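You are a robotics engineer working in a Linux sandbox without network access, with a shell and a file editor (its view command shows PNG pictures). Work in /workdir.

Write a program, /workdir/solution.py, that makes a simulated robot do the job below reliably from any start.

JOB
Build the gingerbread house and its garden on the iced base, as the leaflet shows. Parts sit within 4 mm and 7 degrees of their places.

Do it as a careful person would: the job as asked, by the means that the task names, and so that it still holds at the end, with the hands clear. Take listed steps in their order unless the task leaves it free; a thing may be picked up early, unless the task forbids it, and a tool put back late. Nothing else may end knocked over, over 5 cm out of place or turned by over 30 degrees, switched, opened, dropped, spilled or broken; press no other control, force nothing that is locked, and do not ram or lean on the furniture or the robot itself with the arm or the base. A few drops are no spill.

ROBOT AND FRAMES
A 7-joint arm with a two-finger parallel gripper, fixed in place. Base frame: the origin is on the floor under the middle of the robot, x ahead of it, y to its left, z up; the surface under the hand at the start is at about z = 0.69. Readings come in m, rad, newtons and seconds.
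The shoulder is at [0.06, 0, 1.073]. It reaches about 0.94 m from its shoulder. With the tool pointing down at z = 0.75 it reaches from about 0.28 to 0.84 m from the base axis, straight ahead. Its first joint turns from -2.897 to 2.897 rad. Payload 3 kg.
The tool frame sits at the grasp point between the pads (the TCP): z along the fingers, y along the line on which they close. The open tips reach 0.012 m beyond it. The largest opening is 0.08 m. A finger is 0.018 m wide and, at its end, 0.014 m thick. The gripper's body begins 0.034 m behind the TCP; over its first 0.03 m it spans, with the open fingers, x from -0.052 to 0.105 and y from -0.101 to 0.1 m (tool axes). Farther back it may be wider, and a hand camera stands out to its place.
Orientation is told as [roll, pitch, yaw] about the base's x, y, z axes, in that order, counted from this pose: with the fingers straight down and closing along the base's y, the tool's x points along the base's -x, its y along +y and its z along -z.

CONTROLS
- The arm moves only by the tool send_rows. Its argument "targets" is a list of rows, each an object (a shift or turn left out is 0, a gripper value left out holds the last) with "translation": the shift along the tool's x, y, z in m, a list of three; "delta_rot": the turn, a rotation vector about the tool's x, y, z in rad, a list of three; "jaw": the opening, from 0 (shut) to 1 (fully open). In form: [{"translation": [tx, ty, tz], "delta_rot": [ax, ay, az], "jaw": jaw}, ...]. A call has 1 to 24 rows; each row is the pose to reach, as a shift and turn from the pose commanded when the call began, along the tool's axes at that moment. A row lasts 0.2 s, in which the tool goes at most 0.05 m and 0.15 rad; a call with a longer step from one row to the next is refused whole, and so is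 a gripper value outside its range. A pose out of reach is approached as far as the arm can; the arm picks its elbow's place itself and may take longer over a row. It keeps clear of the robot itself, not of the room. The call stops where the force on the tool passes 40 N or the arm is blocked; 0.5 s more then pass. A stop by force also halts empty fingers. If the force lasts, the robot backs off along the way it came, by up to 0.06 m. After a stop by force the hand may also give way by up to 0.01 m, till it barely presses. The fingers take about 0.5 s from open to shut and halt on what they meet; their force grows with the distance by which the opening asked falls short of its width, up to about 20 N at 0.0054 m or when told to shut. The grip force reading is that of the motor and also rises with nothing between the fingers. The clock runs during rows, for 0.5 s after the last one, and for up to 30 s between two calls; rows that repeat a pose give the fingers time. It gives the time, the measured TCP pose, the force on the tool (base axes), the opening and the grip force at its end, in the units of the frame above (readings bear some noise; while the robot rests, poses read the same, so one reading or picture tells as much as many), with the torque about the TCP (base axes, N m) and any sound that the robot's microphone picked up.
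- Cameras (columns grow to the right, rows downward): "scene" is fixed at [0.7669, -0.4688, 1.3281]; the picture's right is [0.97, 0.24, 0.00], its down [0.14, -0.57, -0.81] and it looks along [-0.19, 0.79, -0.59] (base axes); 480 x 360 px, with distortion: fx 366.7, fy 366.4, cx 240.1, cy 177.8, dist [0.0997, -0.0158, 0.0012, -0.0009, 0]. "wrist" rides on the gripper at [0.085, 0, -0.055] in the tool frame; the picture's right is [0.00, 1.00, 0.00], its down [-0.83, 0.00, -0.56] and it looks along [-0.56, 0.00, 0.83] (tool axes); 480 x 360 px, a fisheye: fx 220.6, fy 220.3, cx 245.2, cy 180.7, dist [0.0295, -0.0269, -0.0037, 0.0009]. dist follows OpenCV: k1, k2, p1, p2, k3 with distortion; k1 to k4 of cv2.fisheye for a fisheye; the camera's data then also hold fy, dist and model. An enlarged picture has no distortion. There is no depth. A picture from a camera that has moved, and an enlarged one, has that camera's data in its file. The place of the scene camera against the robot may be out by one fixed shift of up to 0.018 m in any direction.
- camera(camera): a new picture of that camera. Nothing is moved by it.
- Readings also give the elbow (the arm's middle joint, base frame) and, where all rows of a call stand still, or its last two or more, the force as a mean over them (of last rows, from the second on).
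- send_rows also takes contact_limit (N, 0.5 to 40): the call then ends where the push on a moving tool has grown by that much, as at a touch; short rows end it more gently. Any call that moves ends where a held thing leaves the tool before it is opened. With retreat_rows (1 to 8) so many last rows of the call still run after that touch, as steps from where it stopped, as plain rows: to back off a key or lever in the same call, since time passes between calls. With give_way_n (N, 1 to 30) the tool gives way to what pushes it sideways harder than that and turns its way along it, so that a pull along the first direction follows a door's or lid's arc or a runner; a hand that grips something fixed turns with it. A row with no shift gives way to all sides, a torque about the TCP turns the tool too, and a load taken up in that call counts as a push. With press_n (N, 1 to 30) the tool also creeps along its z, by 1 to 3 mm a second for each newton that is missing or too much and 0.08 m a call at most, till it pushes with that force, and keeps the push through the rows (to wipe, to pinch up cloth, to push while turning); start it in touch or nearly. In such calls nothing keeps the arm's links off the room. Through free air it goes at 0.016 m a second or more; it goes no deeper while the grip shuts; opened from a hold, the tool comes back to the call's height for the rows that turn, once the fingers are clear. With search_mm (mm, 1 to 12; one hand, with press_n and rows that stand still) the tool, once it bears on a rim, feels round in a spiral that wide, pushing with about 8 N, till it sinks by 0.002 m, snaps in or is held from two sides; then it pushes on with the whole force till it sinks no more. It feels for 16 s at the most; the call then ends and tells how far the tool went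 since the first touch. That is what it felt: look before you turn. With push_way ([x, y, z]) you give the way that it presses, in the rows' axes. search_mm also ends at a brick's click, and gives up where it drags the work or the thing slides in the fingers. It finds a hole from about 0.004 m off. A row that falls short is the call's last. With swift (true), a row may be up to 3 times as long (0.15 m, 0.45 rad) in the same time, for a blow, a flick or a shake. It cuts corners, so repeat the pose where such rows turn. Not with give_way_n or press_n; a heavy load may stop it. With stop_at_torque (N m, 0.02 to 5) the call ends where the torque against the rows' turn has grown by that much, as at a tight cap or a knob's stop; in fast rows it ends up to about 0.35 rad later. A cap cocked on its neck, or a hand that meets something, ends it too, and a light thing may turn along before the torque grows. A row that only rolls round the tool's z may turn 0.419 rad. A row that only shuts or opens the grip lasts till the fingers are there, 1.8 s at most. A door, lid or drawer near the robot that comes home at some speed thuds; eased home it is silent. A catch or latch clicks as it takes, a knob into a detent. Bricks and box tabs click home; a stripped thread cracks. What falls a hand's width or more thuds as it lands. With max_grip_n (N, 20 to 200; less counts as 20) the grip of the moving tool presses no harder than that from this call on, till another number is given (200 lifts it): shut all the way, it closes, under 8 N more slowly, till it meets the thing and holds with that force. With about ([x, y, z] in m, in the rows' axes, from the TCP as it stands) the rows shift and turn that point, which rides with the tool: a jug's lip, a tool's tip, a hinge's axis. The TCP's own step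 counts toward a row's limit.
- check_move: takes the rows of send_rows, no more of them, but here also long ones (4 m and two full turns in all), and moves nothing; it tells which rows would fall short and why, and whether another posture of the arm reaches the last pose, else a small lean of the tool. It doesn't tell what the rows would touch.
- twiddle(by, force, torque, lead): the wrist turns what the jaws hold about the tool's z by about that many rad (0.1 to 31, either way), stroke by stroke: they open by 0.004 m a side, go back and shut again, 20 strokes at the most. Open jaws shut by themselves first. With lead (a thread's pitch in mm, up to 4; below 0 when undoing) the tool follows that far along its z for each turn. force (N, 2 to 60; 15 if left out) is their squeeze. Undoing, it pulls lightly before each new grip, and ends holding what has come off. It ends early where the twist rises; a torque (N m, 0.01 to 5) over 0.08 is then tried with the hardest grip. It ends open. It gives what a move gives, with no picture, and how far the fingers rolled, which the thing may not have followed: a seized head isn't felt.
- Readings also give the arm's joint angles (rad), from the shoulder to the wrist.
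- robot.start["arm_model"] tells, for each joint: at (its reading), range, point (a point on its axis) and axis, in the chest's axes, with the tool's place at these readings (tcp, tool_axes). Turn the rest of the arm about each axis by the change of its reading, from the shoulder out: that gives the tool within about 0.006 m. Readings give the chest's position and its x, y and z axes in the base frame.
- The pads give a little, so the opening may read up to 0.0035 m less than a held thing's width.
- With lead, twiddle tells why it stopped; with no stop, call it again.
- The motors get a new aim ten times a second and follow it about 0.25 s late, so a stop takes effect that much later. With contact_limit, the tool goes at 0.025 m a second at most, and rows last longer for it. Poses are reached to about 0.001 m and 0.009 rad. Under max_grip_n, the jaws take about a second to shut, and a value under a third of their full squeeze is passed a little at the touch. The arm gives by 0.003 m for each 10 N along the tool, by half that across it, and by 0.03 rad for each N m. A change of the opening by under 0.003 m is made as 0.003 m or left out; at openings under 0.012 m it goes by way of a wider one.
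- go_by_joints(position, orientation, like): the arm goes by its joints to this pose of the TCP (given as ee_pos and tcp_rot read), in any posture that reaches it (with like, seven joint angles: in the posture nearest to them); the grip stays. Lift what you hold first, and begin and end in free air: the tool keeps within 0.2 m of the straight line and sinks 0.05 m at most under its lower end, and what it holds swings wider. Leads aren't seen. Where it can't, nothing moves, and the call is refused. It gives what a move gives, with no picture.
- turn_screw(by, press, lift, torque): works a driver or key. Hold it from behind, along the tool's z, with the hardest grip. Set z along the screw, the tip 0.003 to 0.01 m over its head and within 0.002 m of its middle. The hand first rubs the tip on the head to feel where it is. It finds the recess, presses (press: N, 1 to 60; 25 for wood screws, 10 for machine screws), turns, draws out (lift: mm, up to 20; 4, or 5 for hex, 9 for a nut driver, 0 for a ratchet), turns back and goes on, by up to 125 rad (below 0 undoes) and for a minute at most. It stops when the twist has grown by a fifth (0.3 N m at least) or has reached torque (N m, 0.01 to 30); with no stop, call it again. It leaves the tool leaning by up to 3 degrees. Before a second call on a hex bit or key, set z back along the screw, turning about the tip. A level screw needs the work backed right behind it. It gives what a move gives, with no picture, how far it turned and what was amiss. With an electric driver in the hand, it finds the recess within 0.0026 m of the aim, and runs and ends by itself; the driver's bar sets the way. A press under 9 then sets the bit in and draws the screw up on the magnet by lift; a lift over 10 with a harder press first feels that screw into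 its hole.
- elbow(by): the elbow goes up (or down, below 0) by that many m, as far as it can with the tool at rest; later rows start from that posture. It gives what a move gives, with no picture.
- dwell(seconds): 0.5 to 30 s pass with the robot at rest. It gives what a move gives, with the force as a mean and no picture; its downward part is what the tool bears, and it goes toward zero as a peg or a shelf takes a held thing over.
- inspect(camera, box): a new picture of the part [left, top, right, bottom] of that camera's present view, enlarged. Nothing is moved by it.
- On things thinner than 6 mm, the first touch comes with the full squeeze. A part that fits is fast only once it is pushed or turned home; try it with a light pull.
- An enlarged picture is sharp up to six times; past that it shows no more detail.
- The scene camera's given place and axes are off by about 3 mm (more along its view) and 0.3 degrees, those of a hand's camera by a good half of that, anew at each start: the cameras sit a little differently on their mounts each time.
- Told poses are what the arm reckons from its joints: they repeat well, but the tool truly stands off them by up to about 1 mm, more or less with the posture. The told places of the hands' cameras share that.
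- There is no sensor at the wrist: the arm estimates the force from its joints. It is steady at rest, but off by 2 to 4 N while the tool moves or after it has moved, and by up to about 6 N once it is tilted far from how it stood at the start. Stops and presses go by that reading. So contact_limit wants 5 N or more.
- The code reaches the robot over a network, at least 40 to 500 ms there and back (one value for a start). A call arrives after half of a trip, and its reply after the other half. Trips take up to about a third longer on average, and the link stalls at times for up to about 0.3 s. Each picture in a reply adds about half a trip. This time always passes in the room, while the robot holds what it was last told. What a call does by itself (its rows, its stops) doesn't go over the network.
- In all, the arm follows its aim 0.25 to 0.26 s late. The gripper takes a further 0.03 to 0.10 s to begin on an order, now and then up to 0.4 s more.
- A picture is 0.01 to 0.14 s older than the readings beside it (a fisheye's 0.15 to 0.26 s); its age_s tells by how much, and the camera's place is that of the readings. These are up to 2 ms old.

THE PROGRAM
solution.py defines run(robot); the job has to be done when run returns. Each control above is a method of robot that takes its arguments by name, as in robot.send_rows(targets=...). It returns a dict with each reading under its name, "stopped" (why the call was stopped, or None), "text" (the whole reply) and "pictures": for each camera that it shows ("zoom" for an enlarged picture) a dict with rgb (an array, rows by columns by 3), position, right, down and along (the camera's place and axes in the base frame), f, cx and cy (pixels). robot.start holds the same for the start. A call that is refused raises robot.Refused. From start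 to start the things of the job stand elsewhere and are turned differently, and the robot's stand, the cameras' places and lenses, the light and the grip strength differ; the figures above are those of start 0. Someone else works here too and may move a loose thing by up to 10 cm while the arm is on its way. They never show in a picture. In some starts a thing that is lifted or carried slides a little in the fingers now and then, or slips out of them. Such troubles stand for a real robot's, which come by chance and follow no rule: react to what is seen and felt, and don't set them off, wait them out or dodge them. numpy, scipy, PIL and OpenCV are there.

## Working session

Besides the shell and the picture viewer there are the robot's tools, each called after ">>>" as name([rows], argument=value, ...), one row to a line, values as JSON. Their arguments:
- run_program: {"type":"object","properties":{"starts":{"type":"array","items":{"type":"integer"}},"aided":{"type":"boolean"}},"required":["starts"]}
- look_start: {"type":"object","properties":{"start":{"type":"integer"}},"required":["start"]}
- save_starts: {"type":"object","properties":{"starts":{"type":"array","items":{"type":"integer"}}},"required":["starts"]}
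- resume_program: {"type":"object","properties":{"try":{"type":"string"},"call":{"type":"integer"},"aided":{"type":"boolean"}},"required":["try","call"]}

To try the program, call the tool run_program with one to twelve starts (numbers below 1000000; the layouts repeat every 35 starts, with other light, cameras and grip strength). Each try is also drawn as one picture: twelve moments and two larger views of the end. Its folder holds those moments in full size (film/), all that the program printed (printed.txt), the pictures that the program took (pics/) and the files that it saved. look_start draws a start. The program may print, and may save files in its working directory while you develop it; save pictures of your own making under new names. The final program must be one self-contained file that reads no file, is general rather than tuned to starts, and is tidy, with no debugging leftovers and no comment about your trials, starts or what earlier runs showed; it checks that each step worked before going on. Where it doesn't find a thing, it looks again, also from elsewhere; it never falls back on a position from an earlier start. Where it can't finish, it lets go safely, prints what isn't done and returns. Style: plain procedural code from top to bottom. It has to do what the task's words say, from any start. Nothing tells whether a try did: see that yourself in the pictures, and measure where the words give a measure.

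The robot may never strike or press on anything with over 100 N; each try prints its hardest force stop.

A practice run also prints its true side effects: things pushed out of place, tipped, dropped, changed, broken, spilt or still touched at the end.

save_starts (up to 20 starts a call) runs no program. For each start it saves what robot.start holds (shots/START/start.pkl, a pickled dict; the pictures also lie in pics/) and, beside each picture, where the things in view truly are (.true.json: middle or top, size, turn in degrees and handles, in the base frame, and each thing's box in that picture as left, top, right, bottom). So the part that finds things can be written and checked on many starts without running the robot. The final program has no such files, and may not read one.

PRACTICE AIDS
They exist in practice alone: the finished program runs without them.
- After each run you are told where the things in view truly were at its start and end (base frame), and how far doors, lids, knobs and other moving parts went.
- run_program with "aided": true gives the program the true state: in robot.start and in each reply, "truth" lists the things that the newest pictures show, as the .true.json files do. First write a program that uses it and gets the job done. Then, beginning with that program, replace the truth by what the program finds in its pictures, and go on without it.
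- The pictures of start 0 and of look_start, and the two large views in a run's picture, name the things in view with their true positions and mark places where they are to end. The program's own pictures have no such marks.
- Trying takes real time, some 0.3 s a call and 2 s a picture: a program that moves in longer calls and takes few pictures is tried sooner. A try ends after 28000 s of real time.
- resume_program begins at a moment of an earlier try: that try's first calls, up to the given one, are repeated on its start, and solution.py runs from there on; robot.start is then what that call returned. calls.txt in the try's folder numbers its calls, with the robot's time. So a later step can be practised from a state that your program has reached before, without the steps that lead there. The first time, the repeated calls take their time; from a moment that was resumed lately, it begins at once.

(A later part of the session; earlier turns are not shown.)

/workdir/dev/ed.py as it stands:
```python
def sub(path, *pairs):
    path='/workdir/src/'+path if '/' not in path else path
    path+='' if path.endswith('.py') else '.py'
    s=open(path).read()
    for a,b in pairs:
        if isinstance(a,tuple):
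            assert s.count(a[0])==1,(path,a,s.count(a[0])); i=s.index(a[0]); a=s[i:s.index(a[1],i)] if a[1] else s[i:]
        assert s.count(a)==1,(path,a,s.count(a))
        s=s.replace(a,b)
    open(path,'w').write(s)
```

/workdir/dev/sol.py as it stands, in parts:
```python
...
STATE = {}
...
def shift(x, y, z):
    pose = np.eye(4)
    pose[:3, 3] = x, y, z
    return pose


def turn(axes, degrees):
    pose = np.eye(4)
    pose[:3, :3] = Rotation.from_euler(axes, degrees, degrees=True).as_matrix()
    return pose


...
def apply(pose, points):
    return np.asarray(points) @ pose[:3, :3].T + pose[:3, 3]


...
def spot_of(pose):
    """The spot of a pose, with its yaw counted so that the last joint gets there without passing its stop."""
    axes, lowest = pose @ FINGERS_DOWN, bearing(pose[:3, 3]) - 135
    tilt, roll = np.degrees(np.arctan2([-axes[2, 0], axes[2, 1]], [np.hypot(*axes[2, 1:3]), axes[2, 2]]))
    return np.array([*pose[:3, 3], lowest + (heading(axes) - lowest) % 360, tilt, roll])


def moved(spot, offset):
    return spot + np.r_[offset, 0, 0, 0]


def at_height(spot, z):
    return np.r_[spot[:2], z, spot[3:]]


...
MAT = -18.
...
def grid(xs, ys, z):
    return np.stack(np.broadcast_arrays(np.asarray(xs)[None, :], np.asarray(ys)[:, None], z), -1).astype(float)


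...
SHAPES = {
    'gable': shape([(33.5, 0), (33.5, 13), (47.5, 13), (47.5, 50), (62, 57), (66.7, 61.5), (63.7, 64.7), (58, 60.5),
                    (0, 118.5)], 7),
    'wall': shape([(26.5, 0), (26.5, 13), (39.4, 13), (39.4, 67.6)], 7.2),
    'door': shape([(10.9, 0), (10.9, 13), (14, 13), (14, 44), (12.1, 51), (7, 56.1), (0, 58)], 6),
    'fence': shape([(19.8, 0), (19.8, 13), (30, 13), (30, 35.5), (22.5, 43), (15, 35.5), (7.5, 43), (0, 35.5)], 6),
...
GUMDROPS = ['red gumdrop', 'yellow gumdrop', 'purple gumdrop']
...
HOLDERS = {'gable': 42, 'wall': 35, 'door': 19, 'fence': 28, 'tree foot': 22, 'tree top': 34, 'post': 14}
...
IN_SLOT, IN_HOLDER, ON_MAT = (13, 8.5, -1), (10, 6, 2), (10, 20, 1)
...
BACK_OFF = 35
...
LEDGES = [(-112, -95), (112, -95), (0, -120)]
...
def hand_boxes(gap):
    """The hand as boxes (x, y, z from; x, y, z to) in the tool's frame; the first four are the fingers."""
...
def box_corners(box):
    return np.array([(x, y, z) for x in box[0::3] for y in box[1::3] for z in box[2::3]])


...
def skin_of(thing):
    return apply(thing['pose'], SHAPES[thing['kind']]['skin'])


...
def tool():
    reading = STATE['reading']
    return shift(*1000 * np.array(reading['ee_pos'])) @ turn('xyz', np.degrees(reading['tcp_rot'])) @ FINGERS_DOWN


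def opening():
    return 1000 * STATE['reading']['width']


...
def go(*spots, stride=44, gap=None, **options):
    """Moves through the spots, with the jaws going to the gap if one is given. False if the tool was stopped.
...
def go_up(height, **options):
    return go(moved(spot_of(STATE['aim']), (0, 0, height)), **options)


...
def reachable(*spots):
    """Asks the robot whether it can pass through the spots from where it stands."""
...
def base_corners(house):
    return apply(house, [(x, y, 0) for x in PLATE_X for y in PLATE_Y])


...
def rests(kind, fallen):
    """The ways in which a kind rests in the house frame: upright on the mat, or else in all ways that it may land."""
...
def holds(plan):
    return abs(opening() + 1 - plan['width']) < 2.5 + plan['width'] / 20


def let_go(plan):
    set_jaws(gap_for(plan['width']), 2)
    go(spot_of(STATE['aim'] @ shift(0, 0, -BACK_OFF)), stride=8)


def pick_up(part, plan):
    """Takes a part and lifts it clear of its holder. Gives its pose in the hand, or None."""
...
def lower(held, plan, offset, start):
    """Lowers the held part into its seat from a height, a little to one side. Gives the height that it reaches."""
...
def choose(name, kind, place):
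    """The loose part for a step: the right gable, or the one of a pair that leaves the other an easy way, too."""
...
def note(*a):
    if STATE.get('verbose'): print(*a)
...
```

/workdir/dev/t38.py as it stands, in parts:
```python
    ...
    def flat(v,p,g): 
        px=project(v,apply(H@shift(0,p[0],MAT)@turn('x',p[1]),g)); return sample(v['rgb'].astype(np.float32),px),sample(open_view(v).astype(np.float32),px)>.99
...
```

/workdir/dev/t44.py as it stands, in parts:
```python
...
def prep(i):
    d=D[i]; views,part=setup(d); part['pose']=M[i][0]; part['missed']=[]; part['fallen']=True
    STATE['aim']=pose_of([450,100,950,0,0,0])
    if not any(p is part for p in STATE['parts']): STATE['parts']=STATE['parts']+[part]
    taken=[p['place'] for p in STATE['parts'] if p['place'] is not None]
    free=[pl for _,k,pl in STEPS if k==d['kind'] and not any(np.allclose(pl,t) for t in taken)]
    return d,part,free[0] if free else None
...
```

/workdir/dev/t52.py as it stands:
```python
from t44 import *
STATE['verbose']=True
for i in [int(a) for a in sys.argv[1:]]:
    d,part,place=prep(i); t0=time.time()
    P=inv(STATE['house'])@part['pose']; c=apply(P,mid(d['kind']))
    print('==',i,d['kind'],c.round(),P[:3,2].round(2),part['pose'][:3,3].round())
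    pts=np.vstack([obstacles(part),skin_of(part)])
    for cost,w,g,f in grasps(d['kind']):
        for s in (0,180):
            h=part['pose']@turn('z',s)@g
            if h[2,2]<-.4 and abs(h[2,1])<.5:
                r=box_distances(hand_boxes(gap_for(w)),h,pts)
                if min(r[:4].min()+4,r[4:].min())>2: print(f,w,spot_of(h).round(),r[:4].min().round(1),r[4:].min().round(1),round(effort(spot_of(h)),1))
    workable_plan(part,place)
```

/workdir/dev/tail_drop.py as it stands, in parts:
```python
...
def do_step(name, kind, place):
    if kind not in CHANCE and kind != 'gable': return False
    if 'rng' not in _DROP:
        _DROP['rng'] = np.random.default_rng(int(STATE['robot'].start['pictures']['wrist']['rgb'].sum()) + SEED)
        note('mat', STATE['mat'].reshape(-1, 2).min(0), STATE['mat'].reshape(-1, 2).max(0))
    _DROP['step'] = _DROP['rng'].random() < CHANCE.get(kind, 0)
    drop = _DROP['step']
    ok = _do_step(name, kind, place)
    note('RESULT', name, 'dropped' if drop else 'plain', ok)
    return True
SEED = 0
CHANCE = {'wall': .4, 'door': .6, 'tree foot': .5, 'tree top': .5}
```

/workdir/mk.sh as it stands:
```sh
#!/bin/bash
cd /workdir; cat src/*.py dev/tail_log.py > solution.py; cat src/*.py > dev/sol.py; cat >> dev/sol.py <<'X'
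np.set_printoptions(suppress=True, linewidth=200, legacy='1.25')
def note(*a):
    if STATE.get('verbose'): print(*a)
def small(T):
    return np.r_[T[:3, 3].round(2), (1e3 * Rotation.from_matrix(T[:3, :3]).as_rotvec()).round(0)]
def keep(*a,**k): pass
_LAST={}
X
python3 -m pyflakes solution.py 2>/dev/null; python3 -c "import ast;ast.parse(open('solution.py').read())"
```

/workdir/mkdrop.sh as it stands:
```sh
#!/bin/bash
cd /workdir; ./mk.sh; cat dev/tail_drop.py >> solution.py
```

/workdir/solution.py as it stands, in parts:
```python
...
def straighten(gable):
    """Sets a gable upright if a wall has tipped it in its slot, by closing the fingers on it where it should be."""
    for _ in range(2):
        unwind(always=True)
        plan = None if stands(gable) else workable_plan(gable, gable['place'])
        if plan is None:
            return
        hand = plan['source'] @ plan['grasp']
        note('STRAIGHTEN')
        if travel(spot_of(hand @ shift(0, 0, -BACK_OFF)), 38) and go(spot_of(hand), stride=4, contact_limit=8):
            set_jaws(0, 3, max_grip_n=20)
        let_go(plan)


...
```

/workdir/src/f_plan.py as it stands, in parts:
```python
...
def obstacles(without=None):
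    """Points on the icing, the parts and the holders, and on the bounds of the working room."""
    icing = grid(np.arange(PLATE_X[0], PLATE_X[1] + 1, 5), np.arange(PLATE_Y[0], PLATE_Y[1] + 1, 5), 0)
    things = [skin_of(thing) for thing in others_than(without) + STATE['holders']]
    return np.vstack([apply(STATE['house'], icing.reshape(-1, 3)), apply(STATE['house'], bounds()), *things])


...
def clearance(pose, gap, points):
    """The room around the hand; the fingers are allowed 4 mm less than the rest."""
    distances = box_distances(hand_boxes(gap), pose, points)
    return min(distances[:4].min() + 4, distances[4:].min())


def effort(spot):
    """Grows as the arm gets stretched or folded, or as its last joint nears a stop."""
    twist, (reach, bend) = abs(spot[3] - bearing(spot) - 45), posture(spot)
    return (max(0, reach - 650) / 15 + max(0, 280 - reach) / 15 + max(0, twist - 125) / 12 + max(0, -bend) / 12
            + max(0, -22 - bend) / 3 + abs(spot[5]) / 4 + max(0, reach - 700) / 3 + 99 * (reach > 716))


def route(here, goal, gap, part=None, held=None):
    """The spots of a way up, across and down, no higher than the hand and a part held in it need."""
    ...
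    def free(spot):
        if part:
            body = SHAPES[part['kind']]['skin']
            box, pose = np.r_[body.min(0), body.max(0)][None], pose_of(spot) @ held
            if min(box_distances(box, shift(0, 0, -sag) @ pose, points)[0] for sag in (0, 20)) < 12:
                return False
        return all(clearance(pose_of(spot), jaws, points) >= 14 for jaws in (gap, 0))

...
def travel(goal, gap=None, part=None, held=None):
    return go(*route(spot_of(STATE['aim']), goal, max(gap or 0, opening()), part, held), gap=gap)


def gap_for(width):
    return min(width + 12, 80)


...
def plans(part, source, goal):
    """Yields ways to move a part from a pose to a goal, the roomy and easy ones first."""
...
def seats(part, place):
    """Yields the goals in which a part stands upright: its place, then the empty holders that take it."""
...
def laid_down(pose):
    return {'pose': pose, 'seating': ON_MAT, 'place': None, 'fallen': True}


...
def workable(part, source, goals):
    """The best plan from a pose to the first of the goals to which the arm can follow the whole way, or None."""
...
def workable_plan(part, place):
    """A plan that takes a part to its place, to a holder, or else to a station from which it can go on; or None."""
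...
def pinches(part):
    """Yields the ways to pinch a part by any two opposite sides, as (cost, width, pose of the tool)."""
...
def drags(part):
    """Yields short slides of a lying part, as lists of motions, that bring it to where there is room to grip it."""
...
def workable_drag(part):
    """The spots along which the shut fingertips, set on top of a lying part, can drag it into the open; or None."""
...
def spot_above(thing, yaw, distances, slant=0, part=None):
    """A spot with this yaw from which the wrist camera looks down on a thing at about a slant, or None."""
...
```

```bash
cd /workdir/dev; cat > e12.py <<'X'
from ed import sub
sub('b_model',
("IN_SLOT, IN_HOLDER, ON_MAT = (13, 8.5, -1), (10, 6, 2), (10, 20, 1)","IN_SLOT, IN_HOLDER, ON_MAT, ON_FOOT = (13, 8.5, -1), (10, 6, 2), (10, 20, 1), (4, 20, -2)"))
sub('f_plan',
('''    """Yields the goals in which a part stands upright: its place, then the empty holders that take it."""''',
 '''    """Yields the goals in which a part stands upright: its place, the empty holders that take it, free patches."""'''),
('''                    yield {'pose': holder['pose'] @ on_side, 'seating': IN_HOLDER, 'place': None, 'fallen': True}
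''','''                    yield {'pose': holder['pose'] @ on_side, 'seating': IN_HOLDER, 'place': None, 'fallen': True}
    for patch in free_patches(part, (0, 45, 90, 135)) if kind in HOLDERS and part['pose'][2, 2] < .9 else []:
        yield {'pose': patch, 'seating': ON_FOOT, 'place': None, 'fallen': True}
'''),
(('def free_patches(part):','def workable(part'),'''def flat(kind):
    """The pose in which a kind lies on the x-y plane, with its middle over the origin."""
    return shift(0, 0, -MAT) @ rests(kind, True)[0]


def free_patches(part, yaws=range(0, 360, 45)):
    """Yields frames on the mat, and for a flat part on the icing too, in which a part has room to lie."""
    kind, points = part['kind'], apply(inv(STATE['house']), obstacles(part))
    for floor, count in ((MAT, 3), (0, 2 * (kind in HOLDERS))):
        things = KDTree(points[(floor + 1 < points[:, 2]) & (points[:, 2] < 150), :2])
        area = STATE['mat'] if floor else cv2.convexHull(base_corners(np.eye(4))[:, :2].astype(np.float32))

        def room(places):
            inside = [cv2.pointPolygonTest(area, tuple(place), True) for place in places]
            return np.minimum(things.query(places, distance_upper_bound=55)[0].clip(None, 55), inside)

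        places = grid(np.arange(-460, 461, 10), np.arange(-260, 141, 10), floor).reshape(-1, 3)
        merit = room(places[:, :2]) - abs(norm(apply(STATE['house'], places)[:, :2], axis=1) - 560) / 20
        for _ in range(count):
            place = places[merit.argmax()]
            merit[norm(places - place, axis=1) < 100] = -np.inf
            for patch in (shift(*place) @ turn('z', yaw) for yaw in yaws):
                if room(apply(patch @ flat(kind), SHAPES[kind]['edges'][::9])[:, :2]).min() > 4:
                    yield STATE['house'] @ patch


def stations(part, place):
    """Yields goals in free places from which a part may go on to a seat with a new grip, the most promising first."""
    poses, stops = [patch @ flat(part['kind']) for patch in free_patches(part)], []
    poses += [STATE['house'] @ shift(x, y, 0) for x, y in LEDGES if part['kind'] in GUMDROPS]
    goals = list(seats(part, place))
    for pose in poses:
        onward = (next(plans(part, pose, goal), None) for goal in goals)
        stops += [(plan['cost'], pose) for plan in islice(filter(None, onward), 2)]
    note('stops', [round(c, 1) for c, _ in stops])
    for pose in {pose.tobytes(): pose for _, pose in sorted(stops, key=lambda stop: stop[0])}.values():
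        yield laid_down(pose)


'''),
(('def workable_pinch(part):','def drags(part)'),'''def workable_pinch(part):
    """A plan to lift a fallen part out of a place where none of its usual grips fits, or None."""
    others = obstacles(part)
    others = others[norm(others - part['pose'][:3, 3], axis=1) < 350]
    points = np.vstack([others, skin_of(part)])

    def fits(hand, gap):
        return (all(clearance(hand @ shift(0, 0, -back), gap, points) > 5 for back in (0, 15, BACK_OFF))
                and all(clearance(shift(0, 0, rise) @ hand, gap, others) > 5 for rise in (15, 40)))

    options = sorted(pinches(part), key=lambda pinch: pinch[0] + 8 * part['missed'].count(f'pinch {pinch[1] // 8}'))
    for _, width, hand in islice((pinch for pinch in options if fits(pinch[2], gap_for(pinch[1]))), 20):
        way = route(spot_of(STATE['aim']), spot_of(hand @ shift(0, 0, -BACK_OFF)), gap_for(width))
        if reachable(*way, spot_of(hand)):
            note('pinch', round(_, 1), round(width), spot_of(hand).round(), (inv(part['pose']) @ hand)[:3, [3, 1]].T.round(1).tolist())
            return {'width': width, 'source': part['pose'], 'grasp': inv(part['pose']) @ hand,
                    'family': f'pinch {width // 8}'}
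    return None


'''),
("if part.get('missed', []).count(grasp[3]) < 2]","if part['missed'].count(grasp[3]) < 2]"))
sub('b_model',
("def faces_of(thing):",'''def new_part(kind, pose, fallen):
    """A loose part. It keeps a list of the grips that have missed it, and a count of the tries to get it free."""
    return {'kind': kind, 'pose': pose, 'place': None, 'fallen': fallen, 'missed': [], 'tugs': 0}


def faces_of(thing):'''))
sub('e_find',("part = {'kind': kind, 'pose': pose, 'place': None, 'fallen': lying}","part = new_part(kind, pose, lying)"))
sub('g_job',
("part = {'kind': kind, 'pose': STATE['house'] @ place, 'place': None, 'fallen': True}","part = new_part(kind, STATE['house'] @ place, True)"),
("else part.get('missed', []) + [plan['family']]","else part['missed'] + [plan['family']]"),
('''        part['missed'] = [] if holds(plan) or not part['fallen'] else part['missed'] + [plan['family']]
        if holds(plan) and go_up(20, stride=4) and holds(plan):
            return held
''','''        if holds(plan) and go_up(20, stride=4) and holds(plan):
            part.update(pose=tool() @ held, missed=[])
            return held
    part['missed'] += [plan['family']] * part['fallen']
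'''),
(('def drag(part):','def lower(held'),''),
(('def set_aside(part, held):','# ---------------------------------------------------------------- the job'),'''def set_aside(part, held):
    """Lowers a held part, tilted as it is, onto a free patch where it can be picked up anew."""
    here, points, hand = spot_of(STATE['aim']), obstacles(part), STATE['aim']
    body = skin_of(dict(part, pose=hand @ held))
    lowest = min(body[:, 2].min(), *(apply(hand, box_corners(box))[:, 2].min() for box in hand_boxes(opening())[:4]))
    hands = [patch @ shift(*-body.mean(0)[:2], 3 - lowest) @ hand for patch in free_patches(part)]
    spots = [moved(spot_of(hand), (0, 0, 60)) for hand in hands if clearance(hand, opening() + 12, points) > 5]
    for spot in sorted(spots, key=lambda spot: effort(spot) + norm(spot - here) / 200 + spot[2] / 9):
        if reachable(*route(here, spot, opening(), part, held), moved(spot, (0, 0, -60))):
            travel(spot, None, part, held)
            break
    if holds({'width': opening() + 1}) and opening() > 2:
        go_up(STATE['house'][2, 3] + MAT + 12 - tool()[2, 3], stride=3, contact_limit=6)
    part.update(pose=tool() @ held, fallen=True)
    note('SET ASIDE', (inv(STATE['house']) @ tool())[:3, 3].round(), len(spots), opening())


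def lift_out(part):
    """Pinches a fallen part wherever the fingers find room, and sets it down in the open. False if they find none."""
    plan = workable_pinch(part)
    held = plan and pick_up(part, plan)
    if held is not None:
        set_aside(part, held)
        let_go(plan)
    return plan is not None


def drag_out(part):
    """Drags a lying part into the open, pressing lightly on its top. False if there is no way to do so."""
    spots = workable_drag(part)
    if spots is not None and travel(moved(spots[0], (0, 0, 15)), 0):
        go(moved(spots[0], (0, 0, -4)), stride=2, contact_limit=6)
        start, way = tool(), [at_height(spot, tool()[2, 3]) for spot in spots[1:]]
        go(*way, stride=4, press_n=8, push_way=(-start[2, :3]).tolist())
        note('dragged', spots[0].round(), spots[-1].round(), spot_of(tool()).round(), STATE['reading']['force'])
        part.update(pose=shift(0, 0, start[2, 3] - tool()[2, 3]) @ tool() @ inv(start) @ part['pose'], missed=[])
        STATE['aim'] = tool()
        go_up(25, stride=6)
    return spots is not None


'''),
('''    first, part['stuck'] = None if part['fallen'] else workable_plan(part, place), False
''','''    first = None if part['fallen'] else workable_plan(part, place)
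'''),
('''    if plan is None and part['fallen']:
        drag(part)
''','''    if plan is None and part['fallen']:
        ways = (lift_out, drag_out) if len(part['missed']) < 2 else (drag_out, lift_out)
        part['tugs'] += 1 if any(way(part) for way in ways) else 3
'''),
('''        elif part.get('stuck'):
            part = choose(name, kind, place)
            if part.get('stuck'):
                return False
''','''        elif part['tugs'] > 5:
            part = choose(name, kind, place)
            if part['tugs'] > 5:
                return False
'''),
("pair[0].get('stuck', False)","pair[0]['tugs'] > 5"),
("for _ in range(12):","for _ in range(14):"),
("    if holds({'width': opening() + 1}) and opening() > 2:\n        go_up(","    if opening() > 2:\n        go_up("),
('''        spot = spot_above(part, yaw + swing, (130, 160, 200, 250), slant) if count else None
''','''        spot = spot_above(part, yaw + swing, distances, slant) if count else None
'''),
('''    for swing, slant in angles:
''','''    distances = (200, 250) if part['fallen'] and part['kind'] == 'gable' else (130, 160, 200, 250)
    for swing, slant in angles:
'''))
X
python3 e12.py; cd ..; ./mk.sh; cd dev; sed -i "s/part\['missed'\]=\[\]; /part['missed']=[]; part['tugs']=0; /" t44.py; python3 t52.py 106 76 2>&1 | grep -v "^[0-9]" | cut -c1-220 | uniq -c
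```

```text
      1 == 106 tree foot [ 223. -183.  -15.] [ 0.71 -0.71  0.  ] [600.  21. 705.]
     25 no plan 0
      1 stops [35.4, 12.9, 40.2, 46.5, 24.5, 30.8, 33.9, 13.9, 25.7, 12.7, 44.7, 23.5, 33.9, 14.0, 25.5, 14.8, 32.7, 13.0, 27.7, 11.8, 38.0, 17.8, 34.6, 13.8]
      1 no plan 0
      1 plan 1 21.2 [5.2 6.2] 67 [  0. -10.  34.] [600. -12. 715. 180.  -0.   0.] [371. 518. 715.  45.  -0.   0.] STATION
     17 no plan 0
      1 no plan 2
      1 plan 1 12.7 [5.2 5.3] 52 [ 0. 13. 15.] [384. 505. 718. -45. -29.   0.] [565. 142. 735. -90.  61.   0.] STATION
      1 == 76 tree foot [ 89. -70.   3.] [ 0.24 -0.97  0.  ] [ 461. -340.  723.]
     17 no plan 0
      1 plan 1 28.9 [4.3 5.2] 52 [ -0. -13.  18.] [ 443. -344.  735. -166.   51.   -0.] [ 396. -339.  738.   -0.  -39.    0.] STATION
```

```bash
cd /workdir/dev; python3 - <<'X'
from ed import sub
sub('g_job',("    if plan is None and part['fallen']:\n","    if plan is None:\n"))
s=open('tail_drop.py').read()
s=s.replace("    if kind not in CHANCE and kind != 'gable': return False\n","    if kind in SKIP or name in SKIP: return True\n")
s=s[:s.index('SEED = 0')]+'''_straighten = straighten
def straighten(gable):
    if gable['place'] is not None: _straighten(gable)
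SEED = 0
'''
open('tail_drop.py','w').write(s)
X
cd ..; ./mkdrop.sh; cat >> solution.py <<'X'
SKIP = ['gable', 'wall', 'door', 'tree top', 'roof panel', 'ridge stick', 'fence', 'red gumdrop', 'purple gumdrop', 'yellow gumdrop', 'right tree foot']
CHANCE = {'post': 1, 'tree foot': 1}
X
cat dev/drops.py; cat dev/sec.py
```

```text
import sys,re,glob
for run in sorted(glob.glob('/workdir/runs/%s_*'%sys.argv[1])):
    ev=[];nop=False
    for l in open(run+'/log.txt'):
        w=l.split()
        if l.startswith('DROPPED'): ev.append('DROP')
        elif l.startswith('found'):
            n=[float(x) for x in re.findall(r'-?\d+\.?\d*',l)]; ev.append('found(%d,%d,%d|%s)'%(*n[3:],'xyz'[max(range(3),key=lambda i:abs(n[i]))]))
        elif l.startswith('grip'): ev.append('g%.0f'%float(l.split(']')[1].split()[0]))
        elif l.startswith('PICK FAILED'): ev.append('PF')
        elif l.startswith('dragged'): ev.append('drag')
        elif l.startswith('drags 0'): ev.append('nodrag')
        elif l.startswith('NOT IN'): ev.append('NI')
        elif l.startswith('SET ASIDE'): ev.append('aside')
        elif l.startswith('STRAIGHTEN'): ev.append('str')
        elif 'passed 40' in l or '40 N' in l: ev.append('F40')
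        elif l.startswith('look') and max(float(x) for x in re.findall(r'\d\.\d+',l.split(']')[0]))<=.45: ev.append('gone')
        elif l.startswith('RESULT'):
            if 'dropped' in l or 'False' in l or len(ev)>1: print(run.split('start')[1],' '.join(w[1:-2]),w[-1],' '.join(ev)[:230])
            ev=[]
import sys,re
log=open(sys.argv[1]+'/log.txt').read().split('\n')
name=sys.argv[2]; on=False; w=int(sys.argv[3]) if len(sys.argv)>3 else 200
last=None;n=0
for l in log:
    if l.startswith('====='): on = l[6:].startswith(name)
    if on:
        if 'check:' in l:
            n+=1; last=l; continue
        if n: print('   (%d checks) %s'%(n,last[:w-20])); n=0
        print(l[:w])
```

>>> run_program(starts=[140,141,142,143,144,145], aided=true)

```text
start 140: the program ran to its end; ended at 520 s after 358 calls; force stops 0; side effects: none; picture: runs/023_start140/film.png
truly, at the start (base frame, m): heart gable middle [0.402, 0.579, 0.762], turned -45.0 degrees; window gable middle [0.434, 0.441, 0.762], turned -45.0 degrees; house wall middle [0.307, 0.484, 0.736], turned -45.0 degrees; fence piece middle [0.257, 0.434, 0.724], turned -45.0 degrees; tree foot middle [0.788, 0.208, 0.736], turned -45.0 degrees; house wall middle [0.374, 0.381, 0.736], turned -45.0 degrees; fence piece middle [0.328, 0.335, 0.724], turned -45.0 degrees; tree foot middle [0.851, 0.144, 0.736], turned -45.0 degrees; chocolate door middle [0.505, 0.498, 0.731], turned -45.0 degrees; tree top middle [0.742, 0.162, 0.739], turned -45.0 degrees; candy post middle [0.911, 0.084, 0.737], turned -45.0 degrees; roof panel middle [0.664, 0.077, 0.714], turned -45.0 degrees; tree top middle [0.805, 0.098, 0.739], turned -45.0 degrees; candy post middle [0.865, 0.038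, 0.737], turned -45.0 degrees; roof panel middle [0.745, -0.004, 0.714], turned -45.0 degrees; red gumdrop middle [0.515, 0.063, 0.716], turned -45.0 degrees
truly, at the end (base frame, m): heart gable middle [0.402, 0.579, 0.762], turned -45.0 degrees; window gable middle [0.434, 0.441, 0.762], turned -45.0 degrees; house wall middle [0.307, 0.484, 0.736], turned -45.0 degrees; fence piece middle [0.257, 0.434, 0.724], turned -45.0 degrees; tree foot middle [0.788, 0.208, 0.736], turned -45.0 degrees; house wall middle [0.374, 0.381, 0.736], turned -45.0 degrees; fence piece middle [0.328, 0.335, 0.724], turned -45.0 degrees; tree foot middle [0.512, 0.357, 0.741], turned -45.0 degrees; chocolate door middle [0.505, 0.498, 0.731], turned -45.0 degrees; tree top middle [0.742, 0.162, 0.739], turned -45.0 degrees; candy post middle [0.514, 0.166, 0.742], turned 41.0 degrees; roof panel middle [0.664, 0.077, 0.714], turned -45.0 degrees; tree top middle [0.805, 0.098, 0.739], turned -45.0 degrees; candy post middle [0.463, 0.217, 0.742], turned -78.0 degrees; roof panel middle [0.745, -0.004, 0.714], turned -45.0 degrees; red gumdrop middle [0.515, 0.063, 0.716], turned -45.0 degrees
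The house and its garden are built.

start 141: the program ran to its end; ended at 385 s after 245 calls; force stops 0; side effects: none; picture: runs/023_start141/film.png
truly, at the start (base frame, m): heart gable middle [0.594, 0.025, 0.762], turned -90.0 degrees; window gable middle [0.519, -0.095, 0.762], turned -90.0 degrees; house wall middle [0.459, 0.025, 0.736], turned -90.0 degrees; fence piece middle [0.389, 0.025, 0.724], turned -90.0 degrees; tree foot middle [0.604, -0.51, 0.736], turned -90.0 degrees; house wall middle [0.434, -0.095, 0.736], turned -90.0 degrees; fence piece middle [0.369, -0.095, 0.724], turned -90.0 degrees; tree foot middle [0.604, -0.6, 0.736], turned -90.0 degrees; chocolate door middle [0.609, -0.105, 0.731], turned -90.0 degrees; tree top middle [0.539, -0.51, 0.739], turned -90.0 degrees; candy post middle [0.604, -0.685, 0.737], turned -90.0 degrees; roof panel middle [0.424, -0.515, 0.714], turned -90.0 degrees; tree top middle [0.539, -0.6, 0.739], turned -90.0 degrees; candy post middle [0.539, -0.685, 0.737], turned -90.0 degrees; roof panel middle [0.424, -0.63, 0.714], turned -90.0 degrees; red gumdrop middle [0.309, -0.42, 0.716], turned -90.0 degrees
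truly, at the end (base frame, m): heart gable middle [0.594, 0.025, 0.762], turned -90.0 degrees; window gable middle [0.519, -0.095, 0.762], turned -90.0 degrees; house wall middle [0.459, 0.025, 0.736], turned -90.0 degrees; fence piece middle [0.389, 0.025, 0.724], turned -90.0 degrees; tree foot middle [0.514, -0.21, 0.741], turned -90.0 degrees; house wall middle [0.434, -0.095, 0.736], turned -90.0 degrees; fence piece middle [0.369, -0.095, 0.724], turned -90.0 degrees; tree foot middle [0.604, -0.6, 0.736], turned -90.0 degrees; chocolate door middle [0.609, -0.105, 0.731], turned -90.0 degrees; tree top middle [0.539, -0.51, 0.739], turned -90.0 degrees; candy post middle [0.381, -0.346, 0.742], turned -148.0 degrees; roof panel middle [0.424, -0.515, 0.714], turned -90.0 degrees; tree top middle [0.539, -0.6, 0.739], turned -90.0 degrees; candy post middle [0.381, -0.274, 0.742], turned -146.0 degrees; roof panel middle [0.424, -0.63, 0.714], turned -90.0 degrees; red gumdrop middle [0.309, -0.42, 0.716], turned -90.0 degrees
The house and its garden are built.

start 142: the simulator could not run this start; take another

start 143: the simulator could not run this start; take another

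start 144: the program ran to its end; ended at 761 s after 505 calls; force stops 0; side effects: none; picture: runs/023_start144/film.png
truly, at the start (base frame, m): heart gable middle [0.594, 0.075, 0.762], turned -90.0 degrees; window gable middle [0.519, -0.045, 0.762], turned -90.0 degrees; house wall middle [0.459, 0.075, 0.736], turned -90.0 degrees; fence piece middle [0.389, 0.075, 0.724], turned -90.0 degrees; tree foot middle [0.604, -0.46, 0.736], turned -90.0 degrees; house wall middle [0.434, -0.045, 0.736], turned -90.0 degrees; fence piece middle [0.369, -0.045, 0.724], turned -90.0 degrees; tree foot middle [0.604, -0.55, 0.736], turned -90.0 degrees; chocolate door middle [0.609, -0.055, 0.731], turned -90.0 degrees; tree top middle [0.539, -0.46, 0.739], turned -90.0 degrees; candy post middle [0.604, -0.635, 0.737], turned -90.0 degrees; roof panel middle [0.424, -0.465, 0.714], turned -90.0 degrees; tree top middle [0.539, -0.55, 0.739], turned -90.0 degrees; candy post middle [0.539, -0.635, 0.737], turned -90.0 degrees; roof panel middle [0.424, -0.58, 0.714], turned -90.0 degrees; red gumdrop middle [0.309, -0.37, 0.716], turned -90.0 degrees
truly, at the end (base frame, m): heart gable middle [0.594, 0.075, 0.762], turned -90.0 degrees; window gable middle [0.519, -0.045, 0.762], turned -90.0 degrees; house wall middle [0.459, 0.075, 0.736], turned -90.0 degrees; fence piece middle [0.389, 0.075, 0.724], turned -90.0 degrees; tree foot middle [0.514, -0.16, 0.741], turned -90.0 degrees; house wall middle [0.434, -0.045, 0.736], turned -90.0 degrees; fence piece middle [0.369, -0.045, 0.724], turned -90.0 degrees; tree foot middle [0.604, -0.55, 0.736], turned -90.0 degrees; chocolate door middle [0.609, -0.055, 0.731], turned -90.0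 degrees; tree top middle [0.539, -0.46, 0.739], turned -90.0 degrees; candy post middle [0.381, -0.224, 0.742], turned -152.0 degrees; roof panel middle [0.424, -0.465, 0.714], turned -90.0 degrees; tree top middle [0.539, -0.55, 0.739], turned -90.0 degrees; candy post middle [0.381, -0.296, 0.742], turned -163.0 degrees; roof panel middle [0.424, -0.58, 0.714], turned -90.0 degrees; red gumdrop middle [0.309, -0.37, 0.716], turned -90.0 degrees
The house and its garden are built.

start 145: the program ran to its end; ended at 599 s after 345 calls; force stops 0; side effects: none; picture: runs/023_start145/film.png
truly, at the start (base frame, m): heart gable middle [0.402, 0.579, 0.762], turned -45.0 degrees; window gable middle [0.434, 0.441, 0.762], turned -45.0 degrees; house wall middle [0.307, 0.484, 0.736], turned -45.0 degrees; fence piece middle [0.257, 0.434, 0.724], turned -45.0 degrees; tree foot middle [0.788, 0.208, 0.736], turned -45.0 degrees; house wall middle [0.374, 0.381, 0.736], turned -45.0 degrees; fence piece middle [0.328, 0.335, 0.724], turned -45.0 degrees; tree foot middle [0.851, 0.144, 0.736], turned -45.0 degrees; chocolate door middle [0.505, 0.498, 0.731], turned -45.0 degrees; tree top middle [0.742, 0.162, 0.739], turned -45.0 degrees; candy post middle [0.911, 0.084, 0.737], turned -45.0 degrees; roof panel middle [0.664, 0.077, 0.714], turned -45.0 degrees; tree top middle [0.805, 0.098, 0.739], turned -45.0 degrees; candy post middle [0.865, 0.038, 0.737], turned -45.0 degrees; roof panel middle [0.745, -0.004, 0.714], turned -45.0 degrees; red gumdrop middle [0.515, 0.063, 0.716], turned -45.0 degrees
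truly, at the end (base frame, m): heart gable middle [0.402, 0.579, 0.762], turned -45.0 degrees; window gable middle [0.434, 0.441, 0.762], turned -45.0 degrees; house wall middle [0.307, 0.484, 0.736], turned -45.0 degrees; fence piece middle [0.257, 0.434, 0.724], turned -45.0 degrees; tree foot middle [0.788, 0.208, 0.736], turned -45.0 degrees; house wall middle [0.374, 0.381, 0.736], turned -45.0 degrees; fence piece middle [0.328, 0.335, 0.724], turned -45.0 degrees; tree foot middle [0.512, 0.356, 0.741], turned -45.0 degrees; chocolate door middle [0.505, 0.498, 0.731], turned -45.0 degrees; tree top middle [0.742, 0.162, 0.739], turned -45.0 degrees; candy post middle [0.514, 0.166, 0.742], turned 25.0 degrees; roof panel middle [0.664, 0.077, 0.714], turned -45.0 degrees; tree top middle [0.805, 0.098, 0.739], turned -45.0 degrees; candy post middle [0.463, 0.217, 0.742], turned -85.0 degrees; roof panel middle [0.745, -0.004, 0.714], turned -45.0 degrees; red gumdrop middle [0.515, 0.063, 0.716], turned -45.0 degrees
The house and its garden are built.
```

```bash
cd /workdir; ls -d runs/023*; ls -la runs/023_start142 runs/023_start143 2>&1 | head -30; python3 dev/drops.py 023; tail -qn1 runs/023*/log.txt; ps aux --sort=-%cpu | head -5
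```

```text
runs/023_start140
runs/023_start141
runs/023_start142
runs/023_start143
runs/023_start144
runs/023_start145
runs/023_start142:
total 724
drwxr-xr-x   4 agent agent   4096 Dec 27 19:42 .
drwxr-xr-x 124 agent agent   4096 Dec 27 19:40 ..
drwxr-xr-x   2 agent agent  36864 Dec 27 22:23 .link
-rw-r--r--   1 agent agent 571674 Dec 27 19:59 keep.pkl
-rw-r--r--   1 agent agent  18343 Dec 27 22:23 log.txt
drwxr-xr-x   2 agent agent   4096 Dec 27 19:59 pics
-rw-r--r--   1 agent agent      0 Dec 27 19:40 printed.txt
-rw-r--r--   1 agent agent  88759 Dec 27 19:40 solution.py

runs/023_start143:
total 520
drwxr-xr-x   4 agent agent   4096 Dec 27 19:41 .
drwxr-xr-x 124 agent agent   4096 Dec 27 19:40 ..
drwxr-xr-x   2 agent agent  24576 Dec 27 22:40 .link
-rw-r--r--   1 agent agent 388089 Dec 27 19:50 keep.pkl
-rw-r--r--   1 agent agent  11266 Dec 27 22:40 log.txt
drwxr-xr-x   2 agent agent   4096 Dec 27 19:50 pics
-rw-r--r--   1 agent agent      0 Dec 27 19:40 printed.txt
-rw-r--r--   1 agent agent  88759 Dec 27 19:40 solution.py
140 left tree foot True g5 DROP found(289,105,-18|z) g5
140 left post True g9 DROP found(375,40,-18|z) g9
140 right post True g9 DROP gone found(117,-68,-1|z) g9
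141 left tree foot True g5 DROP found(112,78,-19|z) g5
141 left post True g9 DROP
141 right post True g14 DROP found(35,-119,-13|z)
142 left tree foot True g6 DROP found(-117,82,-5|y) g65 g50 g5
143 left tree foot True g5 DROP found(-37,29,0|z) g5
143 left post True g9 DROP
144 left tree foot True g6 DROP found(43,60,-1|z) g6
144 left post True g9 DROP NI g9
144 right post True g9 DROP found(165,23,-14|y) g14
145 left tree foot True g6 DROP found(277,99,-7|z) g6
145 left post True g9 DROP found(375,40,-18|z) g9
145 right post True g9 DROP found(89,-84,-1|z) g9
real 517.909606218338 sim 519.7
real 369.80058789253235 sim 384.7
drags 40
stops [20.2, 25.2, 32.7, 33.3, 15.9, 22.5, 14.2, 18.8, 14.4, 19.3, 13.5, 16.4, 14.2, 19.2, 16.1, 15.9, 15.5, 15.3, 15.4, 15.2, 19.8, 24.4, 17.0, 18.8, 12.7, 14.2, 14.1, 14.2, 13.5, 13.2, 15.4, 14.7, 21.5, 21.9, 23.4, 23.9, 16.6, 16.5, 25.1, 25.5]
real 665.5739538669586 sim 760.6
real 506.7072956562042 sim 598.2
USER       PID %CPU %MEM    VSZ   RSS TTY      STAT START   TIME COMMAND
root         1  0.8  0.3  67104 14772 ?        S<Ll 06:43   8:23 /process_api --firecracker-init --addr 0.0.0.0:2024 --max-ws-buffer-size 32768 --block-local-connections --log-vsock-port 5002 --control-vsock-port 5001 --listen-vsock-port 2024 --tcp-readiness-only --auth-required
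root      4061  0.7  0.0      0     0 ?        I    09:40   6:16 [kdamond.0]
root        52  0.0  0.0      0     0 ?        S    06:43   0:33 [kswapd0]
```

```bash
cd /workdir; for s in 142 143; do echo "=== $s"; python3 dev/sec.py runs/023_start$s 'left post' 170 | uniq -c | tail -42; done; tail -5 runs/023_start143/log.txt | cut -c1-200
```

```text
=== 142
      1   #617 send_rows: stopped in row 7: the force on the tool changed by as much a {}
      1 lower (1.1, 2) [-2.4 -0.4 20.7] True [0.5, 1.3, 2.1] 9.0
      1 NOT IN
      1   #621 send_rows: stopped in row 20: the force on the tool changed by as much  {}
      1 SET ASIDE [ 220. -180.   31.] 32 9.0
      1 ===== left post 1 782.6
      1 unwind [ 0.23  0.48 -0.23  2.3  -0.69  0.5  -0.91] [ 563.  -28. 1060.] [0.225, -0.099, -0.148, 2.232, -0.489, 1.093, -1.244]
      1 unwound [ 479.  -24. 1073.] [-0.045, -0.389, -0.01, 2.475, -0.002, 1.052, -0.785]
      1 post [0.73, 0.66, 0.37, 0.27, 0.23, 0.15, 0.13, 0.12]
      1 found [[0.01 1.   0.04]] [ 215. -197.  -13.]
      1 ===== left post 2 807.3
      1 unwind [-0.08  0.16  0.43  2.39 -0.92  0.91 -0.8 ] [ 528.   89. 1060.] [-0.058, -0.166, 0.431, 2.318, -0.602, 1.126, -1.169]
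      1 unwound [ 473.   78. 1073.] [0.188, -0.387, -0.002, 2.471, 0.0, 1.058, -0.782]
      1 look 4 [0.81, 0.83, 0.58, 0.34, 0.34, 0.71, 0.54, 0.48, 0.36]
      1 unwind [-0.44  0.67  0.53  2.04 -0.67  0.84 -0.13] [ 595.   30. 1059.] [-0.616, 0.138, 0.754, 1.937, -0.234, 1.337, -0.459]
      1 unwound [ 479.   23. 1073.] [0.056, -0.386, 0.0, 2.47, 0.0, 1.059, -0.785]
      1 plan 1 23.4 [4.2 5.1] 15 [-9.  0. 66.] [539.  14. 718. 100.  33.  -0.] [420. 186. 772. -30. -57.   0.] final
      1 there 0.92 176
      1   #666 send_rows: stopped in row 9: the force on the tool changed by as much a {}
      1 PICK FAILED [-0.34 -0.16 -9.02  5.   -2.   -1.  ] 27.0
      1 ===== left post 3 879.9
      1 unwind [ 0.22  0.52 -0.04  2.3  -1.09  0.64 -0.56] [ 536.   38. 1060.] [0.204, -0.159, 0.061, 2.321, -0.63, 1.126, -1.155]
      1 unwound [ 479.   33. 1073.] [0.08, -0.386, -0.002, 2.47, -0.003, 1.059, -0.777]
      1 look 4 [0.83, 0.83, 0.31, 0.83, 0.38, 0.79, 0.6, 0.09, 0.59]
      1 unwind [-0.45  0.67  0.54  2.04 -0.67  0.84 -0.12] [ 595.   32. 1060.] [-0.623, 0.134, 0.761, 1.939, -0.23, 1.333, -0.461]
      1 unwound [ 479.   25. 1072.] [0.063, -0.386, -0.003, 2.471, 0.0, 1.058, -0.785]
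     15 no plan 0
      1 plan 1 20.6 [4.2 6.4] 15 [-9.  0. 66.] [539.  14. 717. 100.  29.  -0.] [521. 225. 785. 225. -61.   0.] STATION
      1 there 0.8 220
      1   #692 send_rows: stopped in row 9: the force on the tool changed by as much a {}
      1 PICK FAILED [ 1.6  -0.68 -8.93  1.    2.    2.  ] 27.0
      1 ===== left post 4 955.5
      1 unwind [ 0.22  0.5  -0.07  2.32 -1.03  0.56 -0.63] [ 536.   34. 1061.] [0.19, -0.173, 0.044, 2.325, -0.567, 1.098, -1.211]
      1 unwound [ 479.   30. 1073.] [0.082, -0.386, -0.01, 2.47, -0.005, 1.058, -0.78]
      1 look 4 [0.78, 0.78, 0.78, 0.32, 0.79, 0.32, 0.78, 0.5, 0.78]
      1 unwind [-0.45  0.67  0.54  2.04 -0.67  0.84 -0.12] [ 595.   30. 1060.] [-0.621, 0.133, 0.757, 1.941, -0.23, 1.333, -0.457]
      1 unwound [ 479.   24. 1073.] [0.059, -0.387, -0.002, 2.473, -0.003, 1.054, -0.785]
     23 no plan 0
      1 stops [35.4, 37.5, 23.1, 25.1, 22.7, 24.4, 22.0, 23.5, 22.6, 22.4, 22.0, 21.8, 27.8, 29.5, 25.9, 25.8, 22.2, 22.3, 17.8, 17.9, 21.8, 21.6, 24.6, 24.6, 21.1, 21.2, 25.1, 2
     21 no plan 0
      1 drags 40
      1 
=== 143
      1 ===== left post 0 213.3
      1 unwind [ 0.85  0.42 -0.06  2.19  0.38  0.3  -0.68] [ 490.  419. 1060.] [0.888, 0.056, -0.133, 2.105, 0.152, 0.744, -0.473]
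      1 unwound [ 360.  293. 1073.] [0.763, -0.389, 0.009, 2.473, 0.007, 1.058, -0.789]
      1 plan 1 5.1 [7.3 7.3] 10 [ 0.  0. 42.] [876. 118. 743.  15. -30.  -0.] [428. 252. 748. -45. -30.  -0.] final
      1 look 1 [0.98] [ 0.9  -0.53  0.   -0.    0.   45.  ]
      1 plan 1 4.7 [7.3 7.3] 10 [ 0.  0. 42.] [876. 119. 743.  18. -30.  -0.] [428. 252. 748. -45. -30.  -0.] final
      1 there 0.79 62
      1 grip [ 0.08 -0.16 -0.08  5.   -3.   -3.  ] 9.1 [0.211, 1.22, -0.07, 1.159, 0.442, 0.262, -0.501]
      1 DROPPED in row 13
      1 base [ 0.53 -0.02 -0.    0.    0.    0.  ] 528 532
      1 carried 8.6 [2.044, 0.958, -1.023, 2.492, 0.857, 0.396, 1.119]
      1   #174 send_rows: stopped in row 4: the force on the tool changed by as much a {}
      1 lower (0, 0) [ 0.2 -0.2 14.4] True [-0.6, 1.0, -0.2] 8.6
      1   #181 send_rows: stopped in row 7: the force on the tool changed by as much a {}
      1 lower (0, -6) [-4.3 -3.4 24.1] True [0.8, -0.2, 2.0] 8.6
      1   #188 send_rows: stopped in row 14: the force on the tool changed by as much  {}
      1 lower (0.0, 0) [ 0.1 -0.1 13.9] True [0.6, 0.2, 0.4] 8.6
      1 unwind [ 2.11  0.95 -1.06  2.5   0.81  0.44  1.18] [ 415.  266. 1059.] [2.855, 0.578, -2.101, 2.471, -0.045, 0.939, 1.492]
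      1 unwound [ 396.  252. 1073.] [0.646, -0.387, -0.003, 2.471, 0.002, 1.059, -0.784]
      1 base [-0.23 -1.33  0.    0.   -0.   -4.  ] 571 582
      1 stands 2 0.98 125 1.2
      1 RESULT left post dropped True
no plan 0
no plan 0
no plan 0
no plan 0
stops [20.2, 25.2, 32.7, 33.3, 15.9, 22.5, 14.2, 18.8, 14.4, 19.3, 13.5, 16.4, 14.2, 19.2, 16.1, 15.9, 15.5, 15.3, 15.4, 15.2, 19.8, 24.4, 17.0, 18.8, 12.7, 14.2, 14.1, 14.2, 13.5, 13.2, 15.4, 14.7, 2
```

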